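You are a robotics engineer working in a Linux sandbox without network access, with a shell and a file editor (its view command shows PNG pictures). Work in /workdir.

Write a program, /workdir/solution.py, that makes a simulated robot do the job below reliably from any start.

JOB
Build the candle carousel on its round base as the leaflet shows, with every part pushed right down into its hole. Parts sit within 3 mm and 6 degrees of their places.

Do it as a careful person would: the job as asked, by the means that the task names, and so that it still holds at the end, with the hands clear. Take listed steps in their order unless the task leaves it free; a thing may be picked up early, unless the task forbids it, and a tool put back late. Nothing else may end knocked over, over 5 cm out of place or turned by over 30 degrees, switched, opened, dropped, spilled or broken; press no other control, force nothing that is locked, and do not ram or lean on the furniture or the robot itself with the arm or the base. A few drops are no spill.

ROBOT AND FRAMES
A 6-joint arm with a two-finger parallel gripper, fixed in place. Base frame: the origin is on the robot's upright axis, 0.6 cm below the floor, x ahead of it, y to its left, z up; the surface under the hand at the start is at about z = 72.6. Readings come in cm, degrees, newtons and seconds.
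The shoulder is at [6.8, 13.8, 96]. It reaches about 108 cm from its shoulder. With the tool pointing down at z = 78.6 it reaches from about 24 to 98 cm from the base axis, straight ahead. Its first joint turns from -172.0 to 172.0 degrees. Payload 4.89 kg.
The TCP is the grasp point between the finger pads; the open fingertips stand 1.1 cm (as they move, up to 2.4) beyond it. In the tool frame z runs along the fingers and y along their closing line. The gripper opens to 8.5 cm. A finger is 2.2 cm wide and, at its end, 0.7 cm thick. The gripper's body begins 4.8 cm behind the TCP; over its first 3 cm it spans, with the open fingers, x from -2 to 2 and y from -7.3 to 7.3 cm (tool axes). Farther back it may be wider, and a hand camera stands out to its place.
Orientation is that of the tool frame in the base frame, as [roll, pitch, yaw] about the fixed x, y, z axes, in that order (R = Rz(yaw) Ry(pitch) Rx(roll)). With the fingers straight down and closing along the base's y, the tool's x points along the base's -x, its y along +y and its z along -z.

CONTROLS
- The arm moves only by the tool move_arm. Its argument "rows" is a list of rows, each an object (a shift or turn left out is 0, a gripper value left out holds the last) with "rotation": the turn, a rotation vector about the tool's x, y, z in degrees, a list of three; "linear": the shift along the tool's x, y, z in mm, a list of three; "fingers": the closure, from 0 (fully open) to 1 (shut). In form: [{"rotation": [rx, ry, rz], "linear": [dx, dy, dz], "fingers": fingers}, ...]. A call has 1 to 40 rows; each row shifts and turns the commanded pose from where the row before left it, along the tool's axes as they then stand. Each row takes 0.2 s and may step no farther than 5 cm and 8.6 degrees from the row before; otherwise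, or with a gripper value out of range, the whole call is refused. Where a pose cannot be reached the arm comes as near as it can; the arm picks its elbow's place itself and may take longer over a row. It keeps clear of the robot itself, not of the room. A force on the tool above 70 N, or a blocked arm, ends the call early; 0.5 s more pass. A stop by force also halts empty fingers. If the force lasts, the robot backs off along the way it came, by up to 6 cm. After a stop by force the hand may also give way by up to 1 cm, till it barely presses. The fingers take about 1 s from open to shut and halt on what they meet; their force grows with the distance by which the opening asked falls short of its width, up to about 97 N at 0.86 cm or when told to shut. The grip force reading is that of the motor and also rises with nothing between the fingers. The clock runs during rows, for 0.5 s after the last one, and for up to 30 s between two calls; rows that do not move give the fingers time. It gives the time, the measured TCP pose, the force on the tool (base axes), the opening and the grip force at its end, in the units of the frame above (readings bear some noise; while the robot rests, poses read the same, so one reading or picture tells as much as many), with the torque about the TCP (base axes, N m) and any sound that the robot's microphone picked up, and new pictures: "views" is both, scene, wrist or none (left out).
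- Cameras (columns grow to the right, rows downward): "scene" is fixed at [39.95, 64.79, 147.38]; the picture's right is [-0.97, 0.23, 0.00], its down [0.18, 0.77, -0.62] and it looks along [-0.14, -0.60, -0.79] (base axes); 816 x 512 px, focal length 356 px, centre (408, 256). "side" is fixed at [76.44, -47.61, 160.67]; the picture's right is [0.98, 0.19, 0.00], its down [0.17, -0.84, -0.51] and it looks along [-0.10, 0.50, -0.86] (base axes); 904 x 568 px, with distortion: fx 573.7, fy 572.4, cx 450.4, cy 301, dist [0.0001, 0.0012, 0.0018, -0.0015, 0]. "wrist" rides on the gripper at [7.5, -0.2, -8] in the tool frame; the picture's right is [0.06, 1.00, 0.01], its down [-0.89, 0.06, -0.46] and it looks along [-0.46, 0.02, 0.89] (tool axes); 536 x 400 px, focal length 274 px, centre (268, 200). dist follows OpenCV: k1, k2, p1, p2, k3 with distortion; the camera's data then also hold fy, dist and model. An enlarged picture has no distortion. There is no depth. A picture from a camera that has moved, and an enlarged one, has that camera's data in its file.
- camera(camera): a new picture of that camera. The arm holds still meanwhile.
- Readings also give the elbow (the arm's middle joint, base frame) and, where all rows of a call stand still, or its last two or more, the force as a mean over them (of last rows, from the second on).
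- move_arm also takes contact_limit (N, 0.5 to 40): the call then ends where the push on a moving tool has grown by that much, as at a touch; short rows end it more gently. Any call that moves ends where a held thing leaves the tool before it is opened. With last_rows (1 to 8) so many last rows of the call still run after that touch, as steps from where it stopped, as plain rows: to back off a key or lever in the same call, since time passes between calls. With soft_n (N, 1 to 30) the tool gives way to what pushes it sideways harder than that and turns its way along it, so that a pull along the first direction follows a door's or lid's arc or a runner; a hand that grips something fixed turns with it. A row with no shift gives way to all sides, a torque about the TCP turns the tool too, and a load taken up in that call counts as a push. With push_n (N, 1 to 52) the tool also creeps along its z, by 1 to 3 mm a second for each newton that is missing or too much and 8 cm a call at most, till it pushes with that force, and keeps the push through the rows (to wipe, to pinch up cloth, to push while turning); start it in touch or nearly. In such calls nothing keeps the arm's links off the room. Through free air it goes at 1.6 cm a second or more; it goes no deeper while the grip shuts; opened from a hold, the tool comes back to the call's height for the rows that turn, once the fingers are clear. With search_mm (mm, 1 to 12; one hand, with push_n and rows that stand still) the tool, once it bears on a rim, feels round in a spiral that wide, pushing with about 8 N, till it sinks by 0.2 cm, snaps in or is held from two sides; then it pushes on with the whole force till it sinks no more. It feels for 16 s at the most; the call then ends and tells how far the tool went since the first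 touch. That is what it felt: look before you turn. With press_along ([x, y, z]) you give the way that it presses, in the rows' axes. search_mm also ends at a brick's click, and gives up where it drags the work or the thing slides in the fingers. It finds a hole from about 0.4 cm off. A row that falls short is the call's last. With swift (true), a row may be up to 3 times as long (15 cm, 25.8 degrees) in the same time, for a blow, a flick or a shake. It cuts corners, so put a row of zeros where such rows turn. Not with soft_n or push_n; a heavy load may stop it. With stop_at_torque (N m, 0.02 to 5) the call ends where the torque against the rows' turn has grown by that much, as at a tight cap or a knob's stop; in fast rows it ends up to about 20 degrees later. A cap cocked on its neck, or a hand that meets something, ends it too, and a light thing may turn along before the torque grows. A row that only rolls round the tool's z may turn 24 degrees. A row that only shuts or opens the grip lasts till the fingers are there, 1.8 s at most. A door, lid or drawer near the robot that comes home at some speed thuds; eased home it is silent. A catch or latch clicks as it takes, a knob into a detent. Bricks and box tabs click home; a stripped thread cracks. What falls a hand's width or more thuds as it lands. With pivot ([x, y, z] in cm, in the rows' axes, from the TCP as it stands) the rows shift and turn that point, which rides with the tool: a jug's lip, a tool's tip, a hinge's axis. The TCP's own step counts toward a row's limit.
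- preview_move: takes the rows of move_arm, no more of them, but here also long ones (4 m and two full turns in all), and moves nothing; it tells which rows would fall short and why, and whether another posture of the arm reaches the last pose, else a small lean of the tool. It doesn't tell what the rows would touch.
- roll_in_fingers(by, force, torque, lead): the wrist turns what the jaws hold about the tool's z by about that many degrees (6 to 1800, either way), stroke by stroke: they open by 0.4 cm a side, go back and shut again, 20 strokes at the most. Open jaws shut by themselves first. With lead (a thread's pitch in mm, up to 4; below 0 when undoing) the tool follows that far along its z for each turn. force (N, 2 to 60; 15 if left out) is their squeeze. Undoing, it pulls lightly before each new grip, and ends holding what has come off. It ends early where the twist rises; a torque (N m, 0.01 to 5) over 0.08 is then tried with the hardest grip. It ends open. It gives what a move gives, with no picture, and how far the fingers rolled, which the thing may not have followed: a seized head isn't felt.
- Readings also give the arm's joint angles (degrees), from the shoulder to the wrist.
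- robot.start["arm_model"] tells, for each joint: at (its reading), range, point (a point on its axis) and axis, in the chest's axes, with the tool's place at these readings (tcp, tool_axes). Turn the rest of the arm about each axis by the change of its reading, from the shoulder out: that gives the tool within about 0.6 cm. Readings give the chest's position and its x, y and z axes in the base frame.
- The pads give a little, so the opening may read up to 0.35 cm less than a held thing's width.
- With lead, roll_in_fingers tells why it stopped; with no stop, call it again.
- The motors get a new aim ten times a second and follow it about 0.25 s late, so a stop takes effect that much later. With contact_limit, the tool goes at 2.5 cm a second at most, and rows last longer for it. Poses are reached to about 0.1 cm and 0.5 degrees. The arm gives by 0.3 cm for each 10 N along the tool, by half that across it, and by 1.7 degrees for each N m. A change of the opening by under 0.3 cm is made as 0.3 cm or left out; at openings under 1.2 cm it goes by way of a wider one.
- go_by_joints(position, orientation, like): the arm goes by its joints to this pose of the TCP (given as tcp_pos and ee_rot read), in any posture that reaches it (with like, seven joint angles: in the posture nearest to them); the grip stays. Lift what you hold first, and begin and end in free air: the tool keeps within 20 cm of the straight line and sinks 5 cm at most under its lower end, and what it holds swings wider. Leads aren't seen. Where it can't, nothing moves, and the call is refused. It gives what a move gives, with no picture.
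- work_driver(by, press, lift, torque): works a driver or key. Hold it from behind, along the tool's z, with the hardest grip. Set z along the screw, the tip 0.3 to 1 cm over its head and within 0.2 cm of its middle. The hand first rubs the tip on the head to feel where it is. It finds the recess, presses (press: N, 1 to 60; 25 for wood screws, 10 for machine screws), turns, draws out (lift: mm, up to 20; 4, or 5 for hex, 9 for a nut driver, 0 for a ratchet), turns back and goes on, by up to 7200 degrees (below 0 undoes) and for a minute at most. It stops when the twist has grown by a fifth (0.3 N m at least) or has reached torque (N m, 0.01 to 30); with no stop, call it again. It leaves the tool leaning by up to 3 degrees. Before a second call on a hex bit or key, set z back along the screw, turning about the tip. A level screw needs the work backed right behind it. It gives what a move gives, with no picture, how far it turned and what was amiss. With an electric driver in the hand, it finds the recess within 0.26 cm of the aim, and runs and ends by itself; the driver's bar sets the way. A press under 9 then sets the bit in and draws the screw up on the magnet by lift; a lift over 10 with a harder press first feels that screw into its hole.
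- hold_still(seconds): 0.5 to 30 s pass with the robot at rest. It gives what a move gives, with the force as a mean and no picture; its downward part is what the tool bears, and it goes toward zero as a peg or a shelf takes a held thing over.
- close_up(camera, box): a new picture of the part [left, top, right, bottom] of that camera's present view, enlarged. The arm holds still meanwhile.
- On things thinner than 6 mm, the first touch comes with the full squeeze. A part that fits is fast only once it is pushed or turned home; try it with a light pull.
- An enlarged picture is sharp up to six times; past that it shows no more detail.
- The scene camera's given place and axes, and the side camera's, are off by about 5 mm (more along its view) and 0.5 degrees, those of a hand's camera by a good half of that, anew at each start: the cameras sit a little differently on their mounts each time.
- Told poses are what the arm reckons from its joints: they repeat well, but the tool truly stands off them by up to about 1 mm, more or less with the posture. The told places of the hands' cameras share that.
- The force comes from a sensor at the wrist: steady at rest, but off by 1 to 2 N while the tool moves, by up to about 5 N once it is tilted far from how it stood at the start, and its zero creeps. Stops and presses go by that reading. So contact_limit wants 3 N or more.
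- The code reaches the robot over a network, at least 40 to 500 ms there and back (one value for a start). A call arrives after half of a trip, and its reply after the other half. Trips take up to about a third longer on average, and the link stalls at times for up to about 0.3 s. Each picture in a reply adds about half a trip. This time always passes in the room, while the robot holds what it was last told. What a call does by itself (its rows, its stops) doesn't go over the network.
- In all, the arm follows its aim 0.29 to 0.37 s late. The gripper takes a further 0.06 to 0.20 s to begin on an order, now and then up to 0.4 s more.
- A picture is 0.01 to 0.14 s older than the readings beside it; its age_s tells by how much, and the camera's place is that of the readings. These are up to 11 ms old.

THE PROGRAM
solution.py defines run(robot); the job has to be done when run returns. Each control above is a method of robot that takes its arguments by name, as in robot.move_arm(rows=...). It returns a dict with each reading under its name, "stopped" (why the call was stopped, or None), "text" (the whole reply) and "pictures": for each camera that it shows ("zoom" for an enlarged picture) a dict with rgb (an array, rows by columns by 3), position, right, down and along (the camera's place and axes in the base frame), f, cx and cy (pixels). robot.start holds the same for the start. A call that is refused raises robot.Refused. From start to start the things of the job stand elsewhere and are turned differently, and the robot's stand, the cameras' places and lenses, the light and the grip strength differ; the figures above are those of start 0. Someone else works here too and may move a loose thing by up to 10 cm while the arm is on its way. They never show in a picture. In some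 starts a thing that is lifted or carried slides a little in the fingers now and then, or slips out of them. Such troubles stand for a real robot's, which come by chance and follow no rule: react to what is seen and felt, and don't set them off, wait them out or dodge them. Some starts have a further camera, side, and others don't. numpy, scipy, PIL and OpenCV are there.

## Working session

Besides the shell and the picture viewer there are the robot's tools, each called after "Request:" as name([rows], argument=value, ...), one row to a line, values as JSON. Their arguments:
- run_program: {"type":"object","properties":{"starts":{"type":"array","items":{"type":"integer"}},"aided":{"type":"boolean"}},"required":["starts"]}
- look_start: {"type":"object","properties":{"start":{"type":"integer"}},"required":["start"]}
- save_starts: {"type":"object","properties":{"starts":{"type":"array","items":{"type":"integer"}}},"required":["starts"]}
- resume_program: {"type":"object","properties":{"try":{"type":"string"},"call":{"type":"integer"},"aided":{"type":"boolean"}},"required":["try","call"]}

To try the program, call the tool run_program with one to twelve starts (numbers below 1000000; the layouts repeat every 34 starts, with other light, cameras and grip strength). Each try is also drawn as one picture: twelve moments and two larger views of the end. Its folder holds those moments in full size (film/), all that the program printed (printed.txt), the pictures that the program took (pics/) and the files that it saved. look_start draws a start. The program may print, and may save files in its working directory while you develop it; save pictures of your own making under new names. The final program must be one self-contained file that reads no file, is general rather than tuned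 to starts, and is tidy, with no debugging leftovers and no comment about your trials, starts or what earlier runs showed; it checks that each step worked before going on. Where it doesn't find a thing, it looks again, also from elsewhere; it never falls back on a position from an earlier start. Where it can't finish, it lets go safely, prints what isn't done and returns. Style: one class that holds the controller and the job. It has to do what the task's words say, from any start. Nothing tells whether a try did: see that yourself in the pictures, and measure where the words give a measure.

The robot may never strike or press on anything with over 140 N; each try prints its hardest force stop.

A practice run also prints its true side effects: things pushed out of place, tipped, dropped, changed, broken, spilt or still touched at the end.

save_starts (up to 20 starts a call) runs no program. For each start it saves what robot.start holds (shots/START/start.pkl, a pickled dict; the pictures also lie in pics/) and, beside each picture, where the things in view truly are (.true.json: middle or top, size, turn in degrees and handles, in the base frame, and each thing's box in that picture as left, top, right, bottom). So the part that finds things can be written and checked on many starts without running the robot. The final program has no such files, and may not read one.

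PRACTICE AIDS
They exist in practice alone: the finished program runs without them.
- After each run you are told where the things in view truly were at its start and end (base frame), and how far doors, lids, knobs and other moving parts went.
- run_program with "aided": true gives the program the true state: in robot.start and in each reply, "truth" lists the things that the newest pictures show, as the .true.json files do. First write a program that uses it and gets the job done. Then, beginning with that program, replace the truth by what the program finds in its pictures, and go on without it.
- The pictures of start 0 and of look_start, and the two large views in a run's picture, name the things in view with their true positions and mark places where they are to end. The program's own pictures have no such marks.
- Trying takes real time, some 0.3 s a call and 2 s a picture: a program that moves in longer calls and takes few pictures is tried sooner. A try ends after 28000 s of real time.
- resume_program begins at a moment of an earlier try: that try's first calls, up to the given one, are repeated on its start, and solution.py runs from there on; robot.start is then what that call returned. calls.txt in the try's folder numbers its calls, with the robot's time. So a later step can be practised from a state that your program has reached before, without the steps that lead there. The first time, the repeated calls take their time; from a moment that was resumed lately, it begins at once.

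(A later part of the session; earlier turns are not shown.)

View /workdir/v/e1.png

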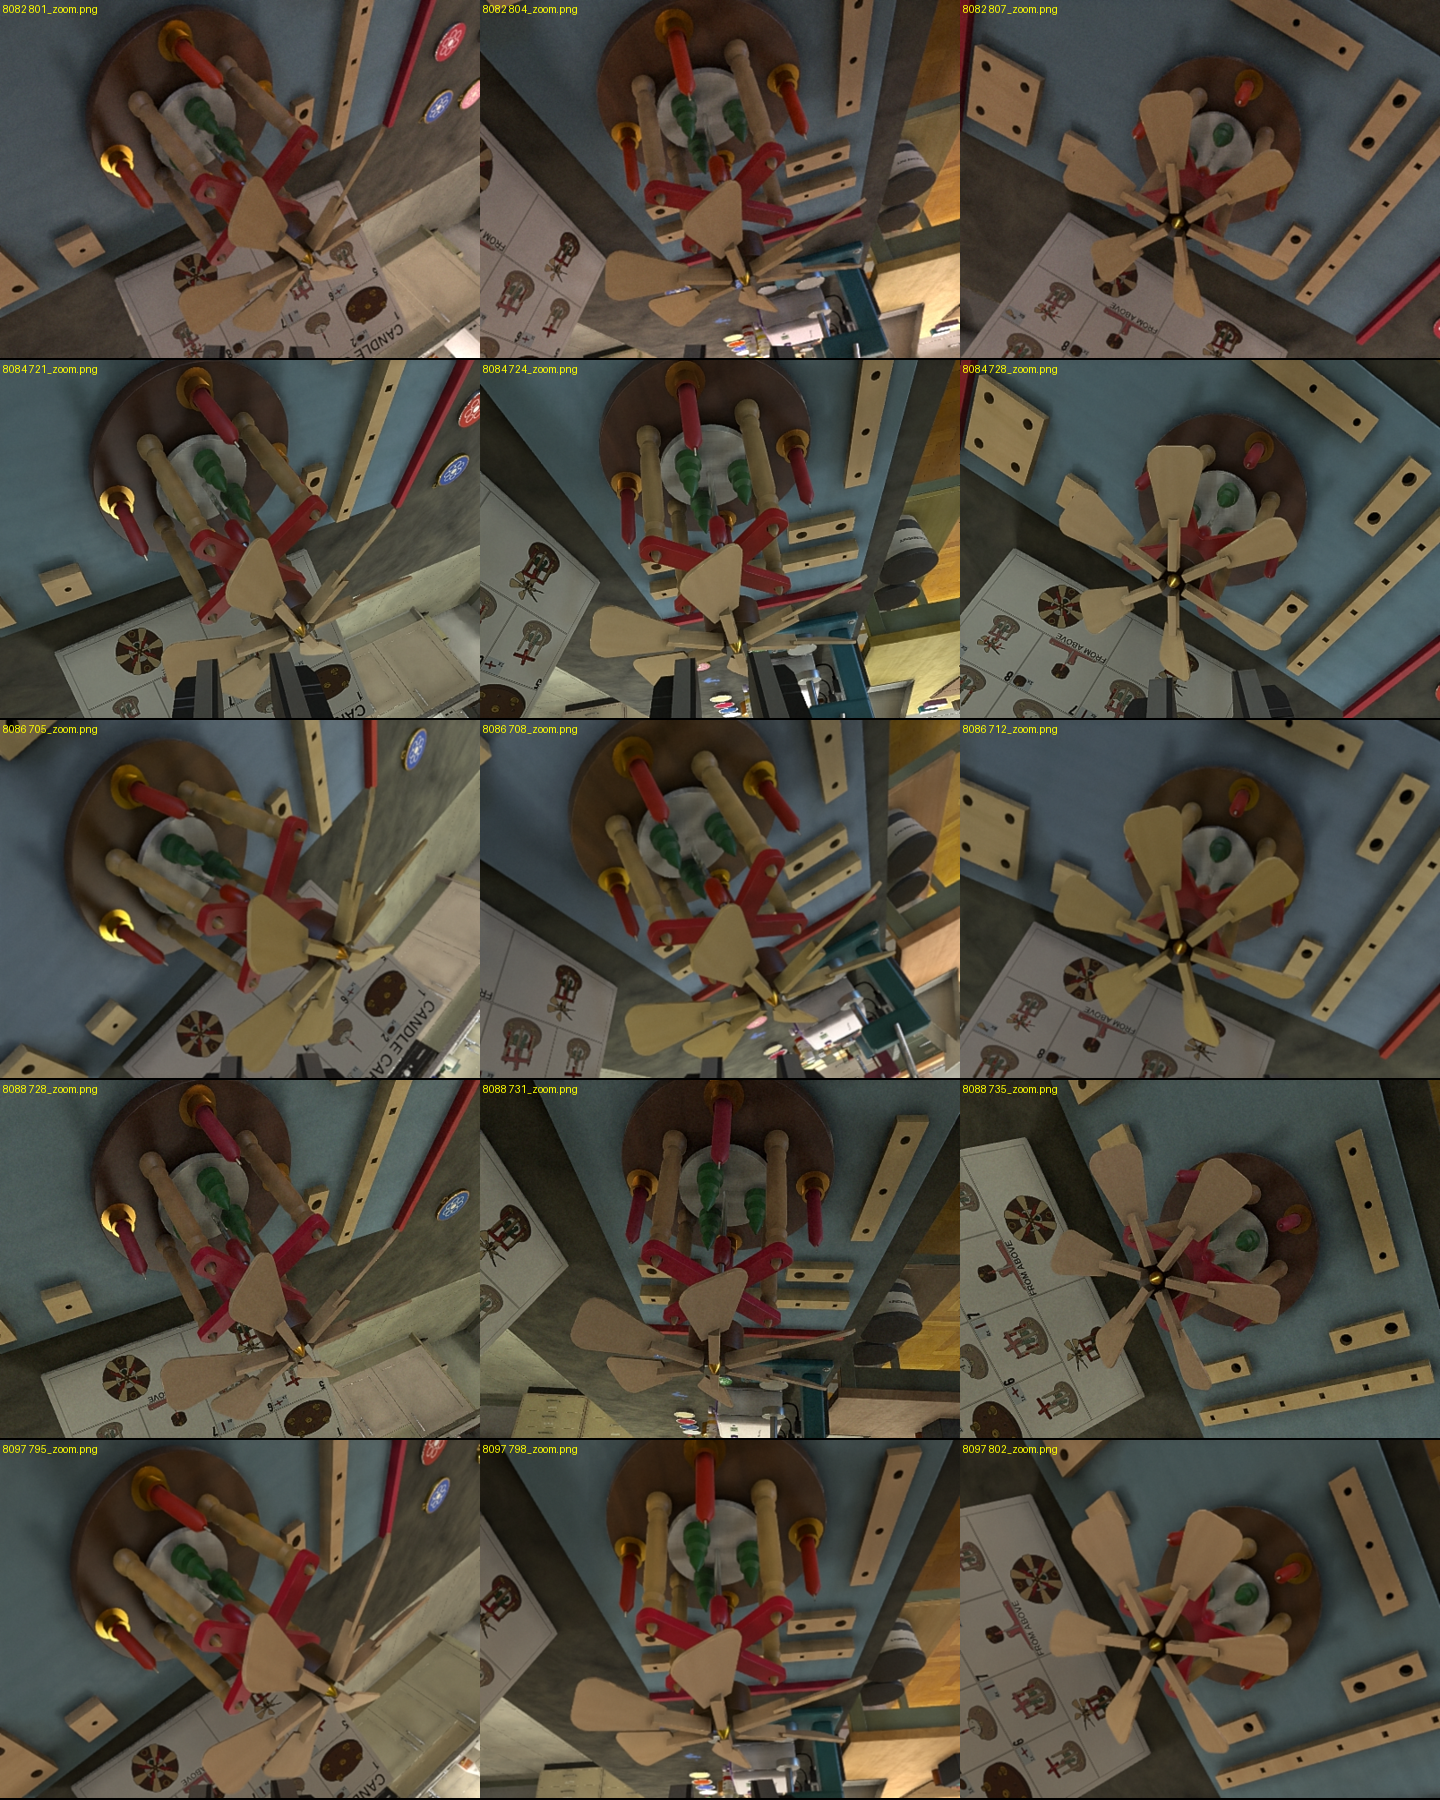

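View /workdir/v/e2.png

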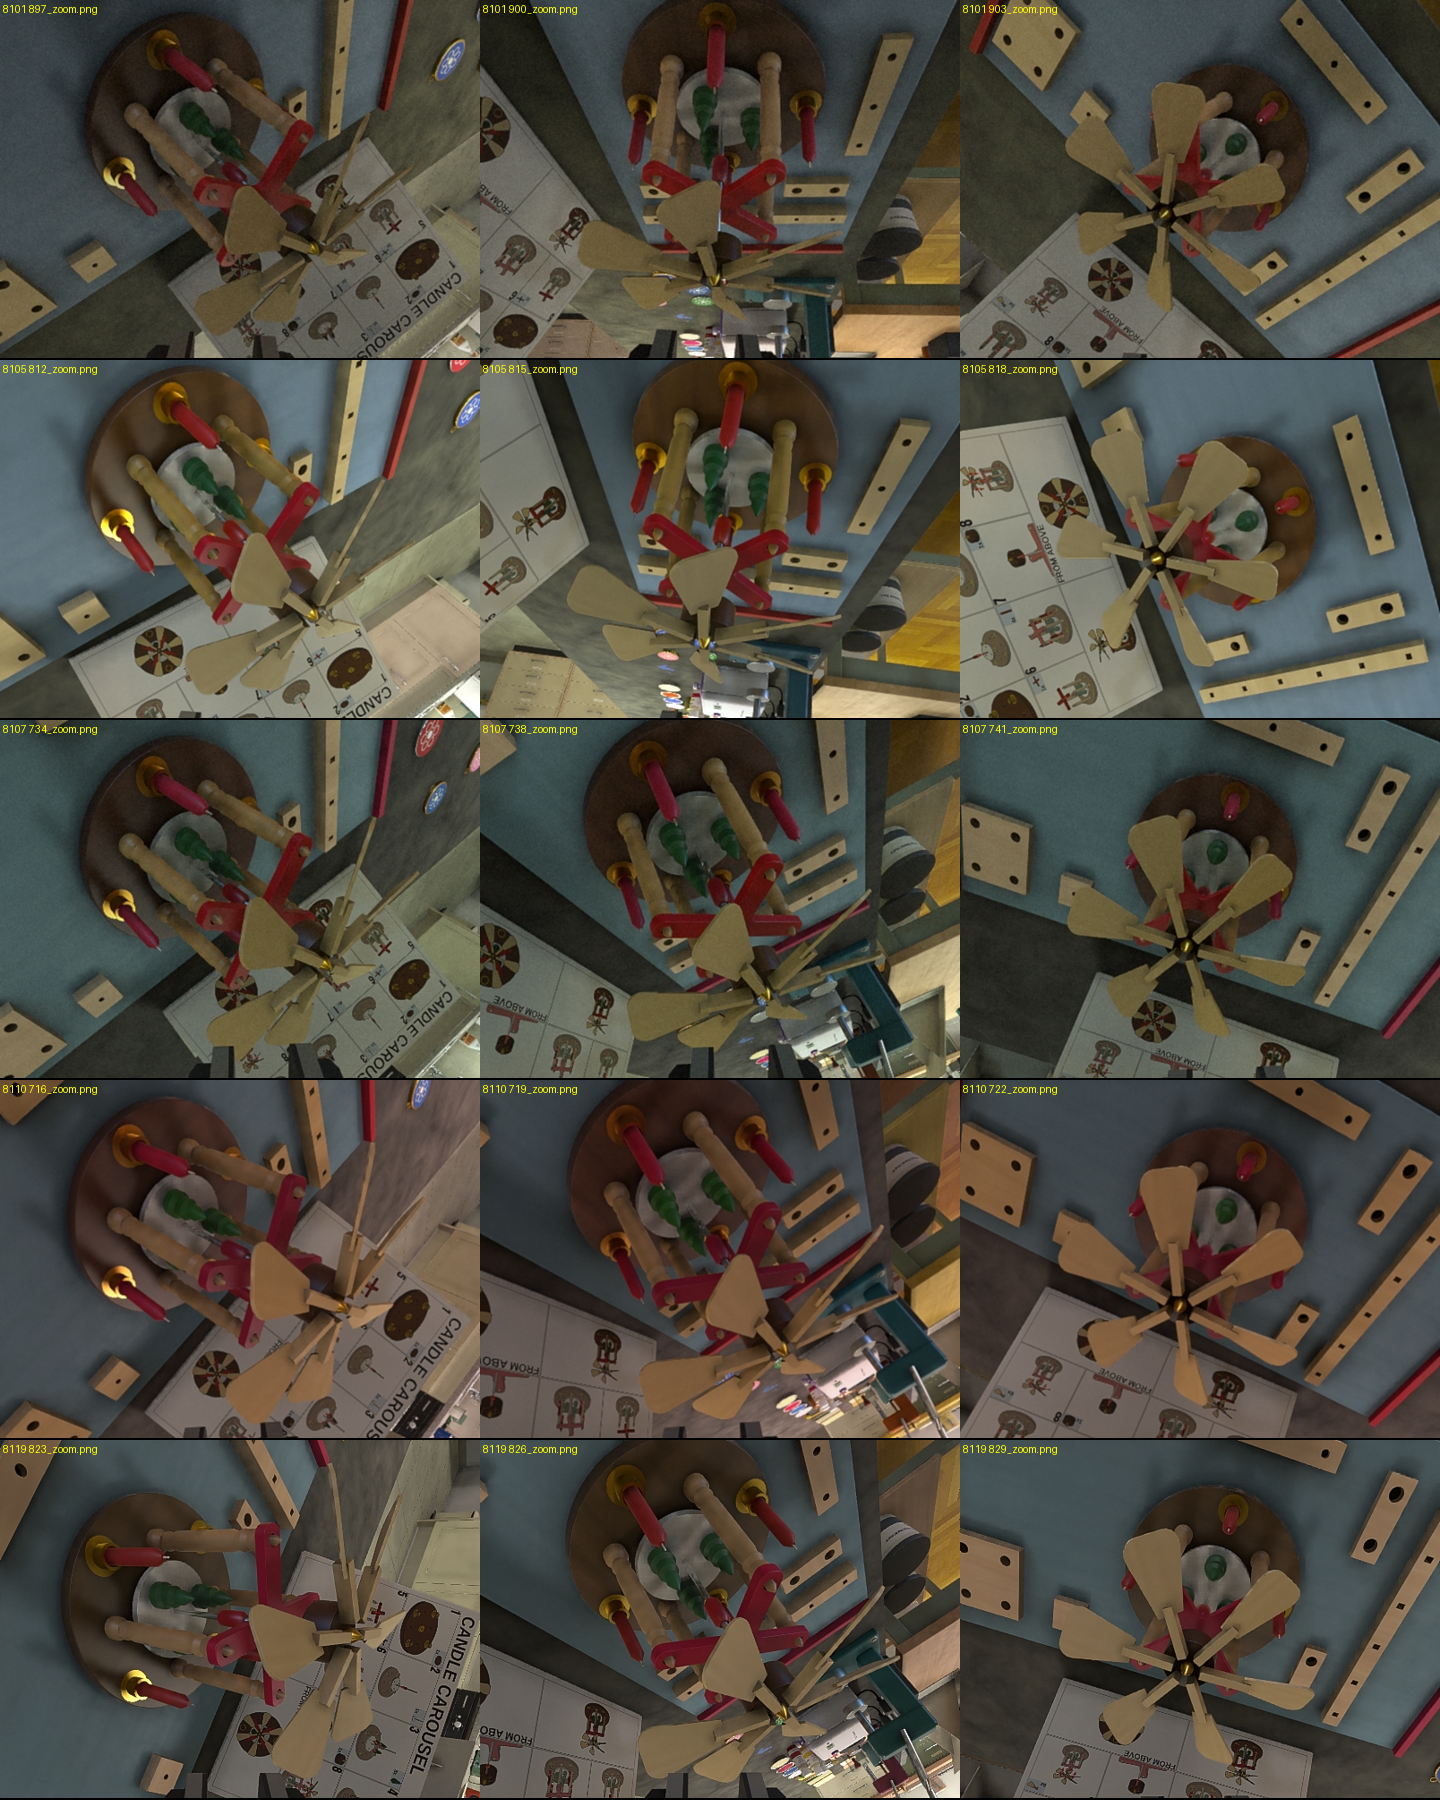

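```bash
cd /workdir && for d in runs/067_*; do echo "== $d"; cmp $d/solution.py solution.py; cat $d/printed.txt | cut -c1-220 | head -40; done; python3 -m py_compile solution.py && echo compiles; grep -nE "open\(|pickle|truth|imwrite|\.save\(" solution.py; grep -c "^class " solution.py
```

```text
== runs/067_start8082
The carousel is built.
== runs/067_start8084
The carousel is built.
== runs/067_start8086
The carousel is built.
== runs/067_start8088
The carousel is built.
== runs/067_start8097
The carousel is built.
== runs/067_start8101
the cross slipped out of the fingers
The carousel is built.
== runs/067_start8105
the hand met something
The carousel is built.
== runs/067_start8107
The carousel is built.
== runs/067_start8110
The carousel is built.
== runs/067_start8119
there is no clear way to the turntable
The carousel is built.
compiles
1
```

```bash
cd /workdir && grep -n "met something" -B14 -A6 solution.py | head -90; head -5 runs/067_start8105/calls.txt | cut -c1-300; for d in runs/067_*; do tail -1 $d/calls.txt | cut -c1-80; done
```

```text
1466-            if way.grip:
1467-                best, bound = Record(**vars(way), part=part, goals=goals), way.cost
1468-        return best
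1469-
1470-    def whims(self, count):
1471-        """Random costs that grow while the work doesn't get on, so that a choice that failed isn't repeated."""
1472-        return self.chance.random(count) * min(max(self.failures, self.idle / 2 - 2), 4)
1473-
1474-    def settle(self, tool, within):
1475-        """Brings the tool gently to a pose close by."""
1476-        for _ in range(3):
1477-            if np.linalg.norm((self.tool[:3, 3] - tool[:3, 3]) * [1, 1, 0.3]) < within:
1478-                break
1479-            if self.slide(tool, 0.5, contact_limit=6):
1480:                raise RuntimeError("the hand met something")
1481-
1482-    def grasp(self, plan):
1483-        """Goes to a part, looks at it once more and closes the fingers on it."""
1484-        part, grip, width = plan.part, inv(plan.tool) @ plan.part.pose, plan.grip.width
1485-        self.fingers(width + PLAY)
1486-        if not self.travel(plan.tool @ shift(-BACK_OFF * Z)):
1 0.2 s camera
2 1.6 s move_arm
3 3.4 s move_arm
4 4.5 s move_arm
5 4.7 s camera
750 1496.1 s close_up
670 1343.5 s close_up
656 1196.2 s close_up
681 1194.1 s close_up
743 1436.4 s close_up
845 1460.0 s close_up
760 1520.9 s close_up
681 1439.4 s close_up
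669 1216.3 s close_up
770 1534.5 s close_up
```

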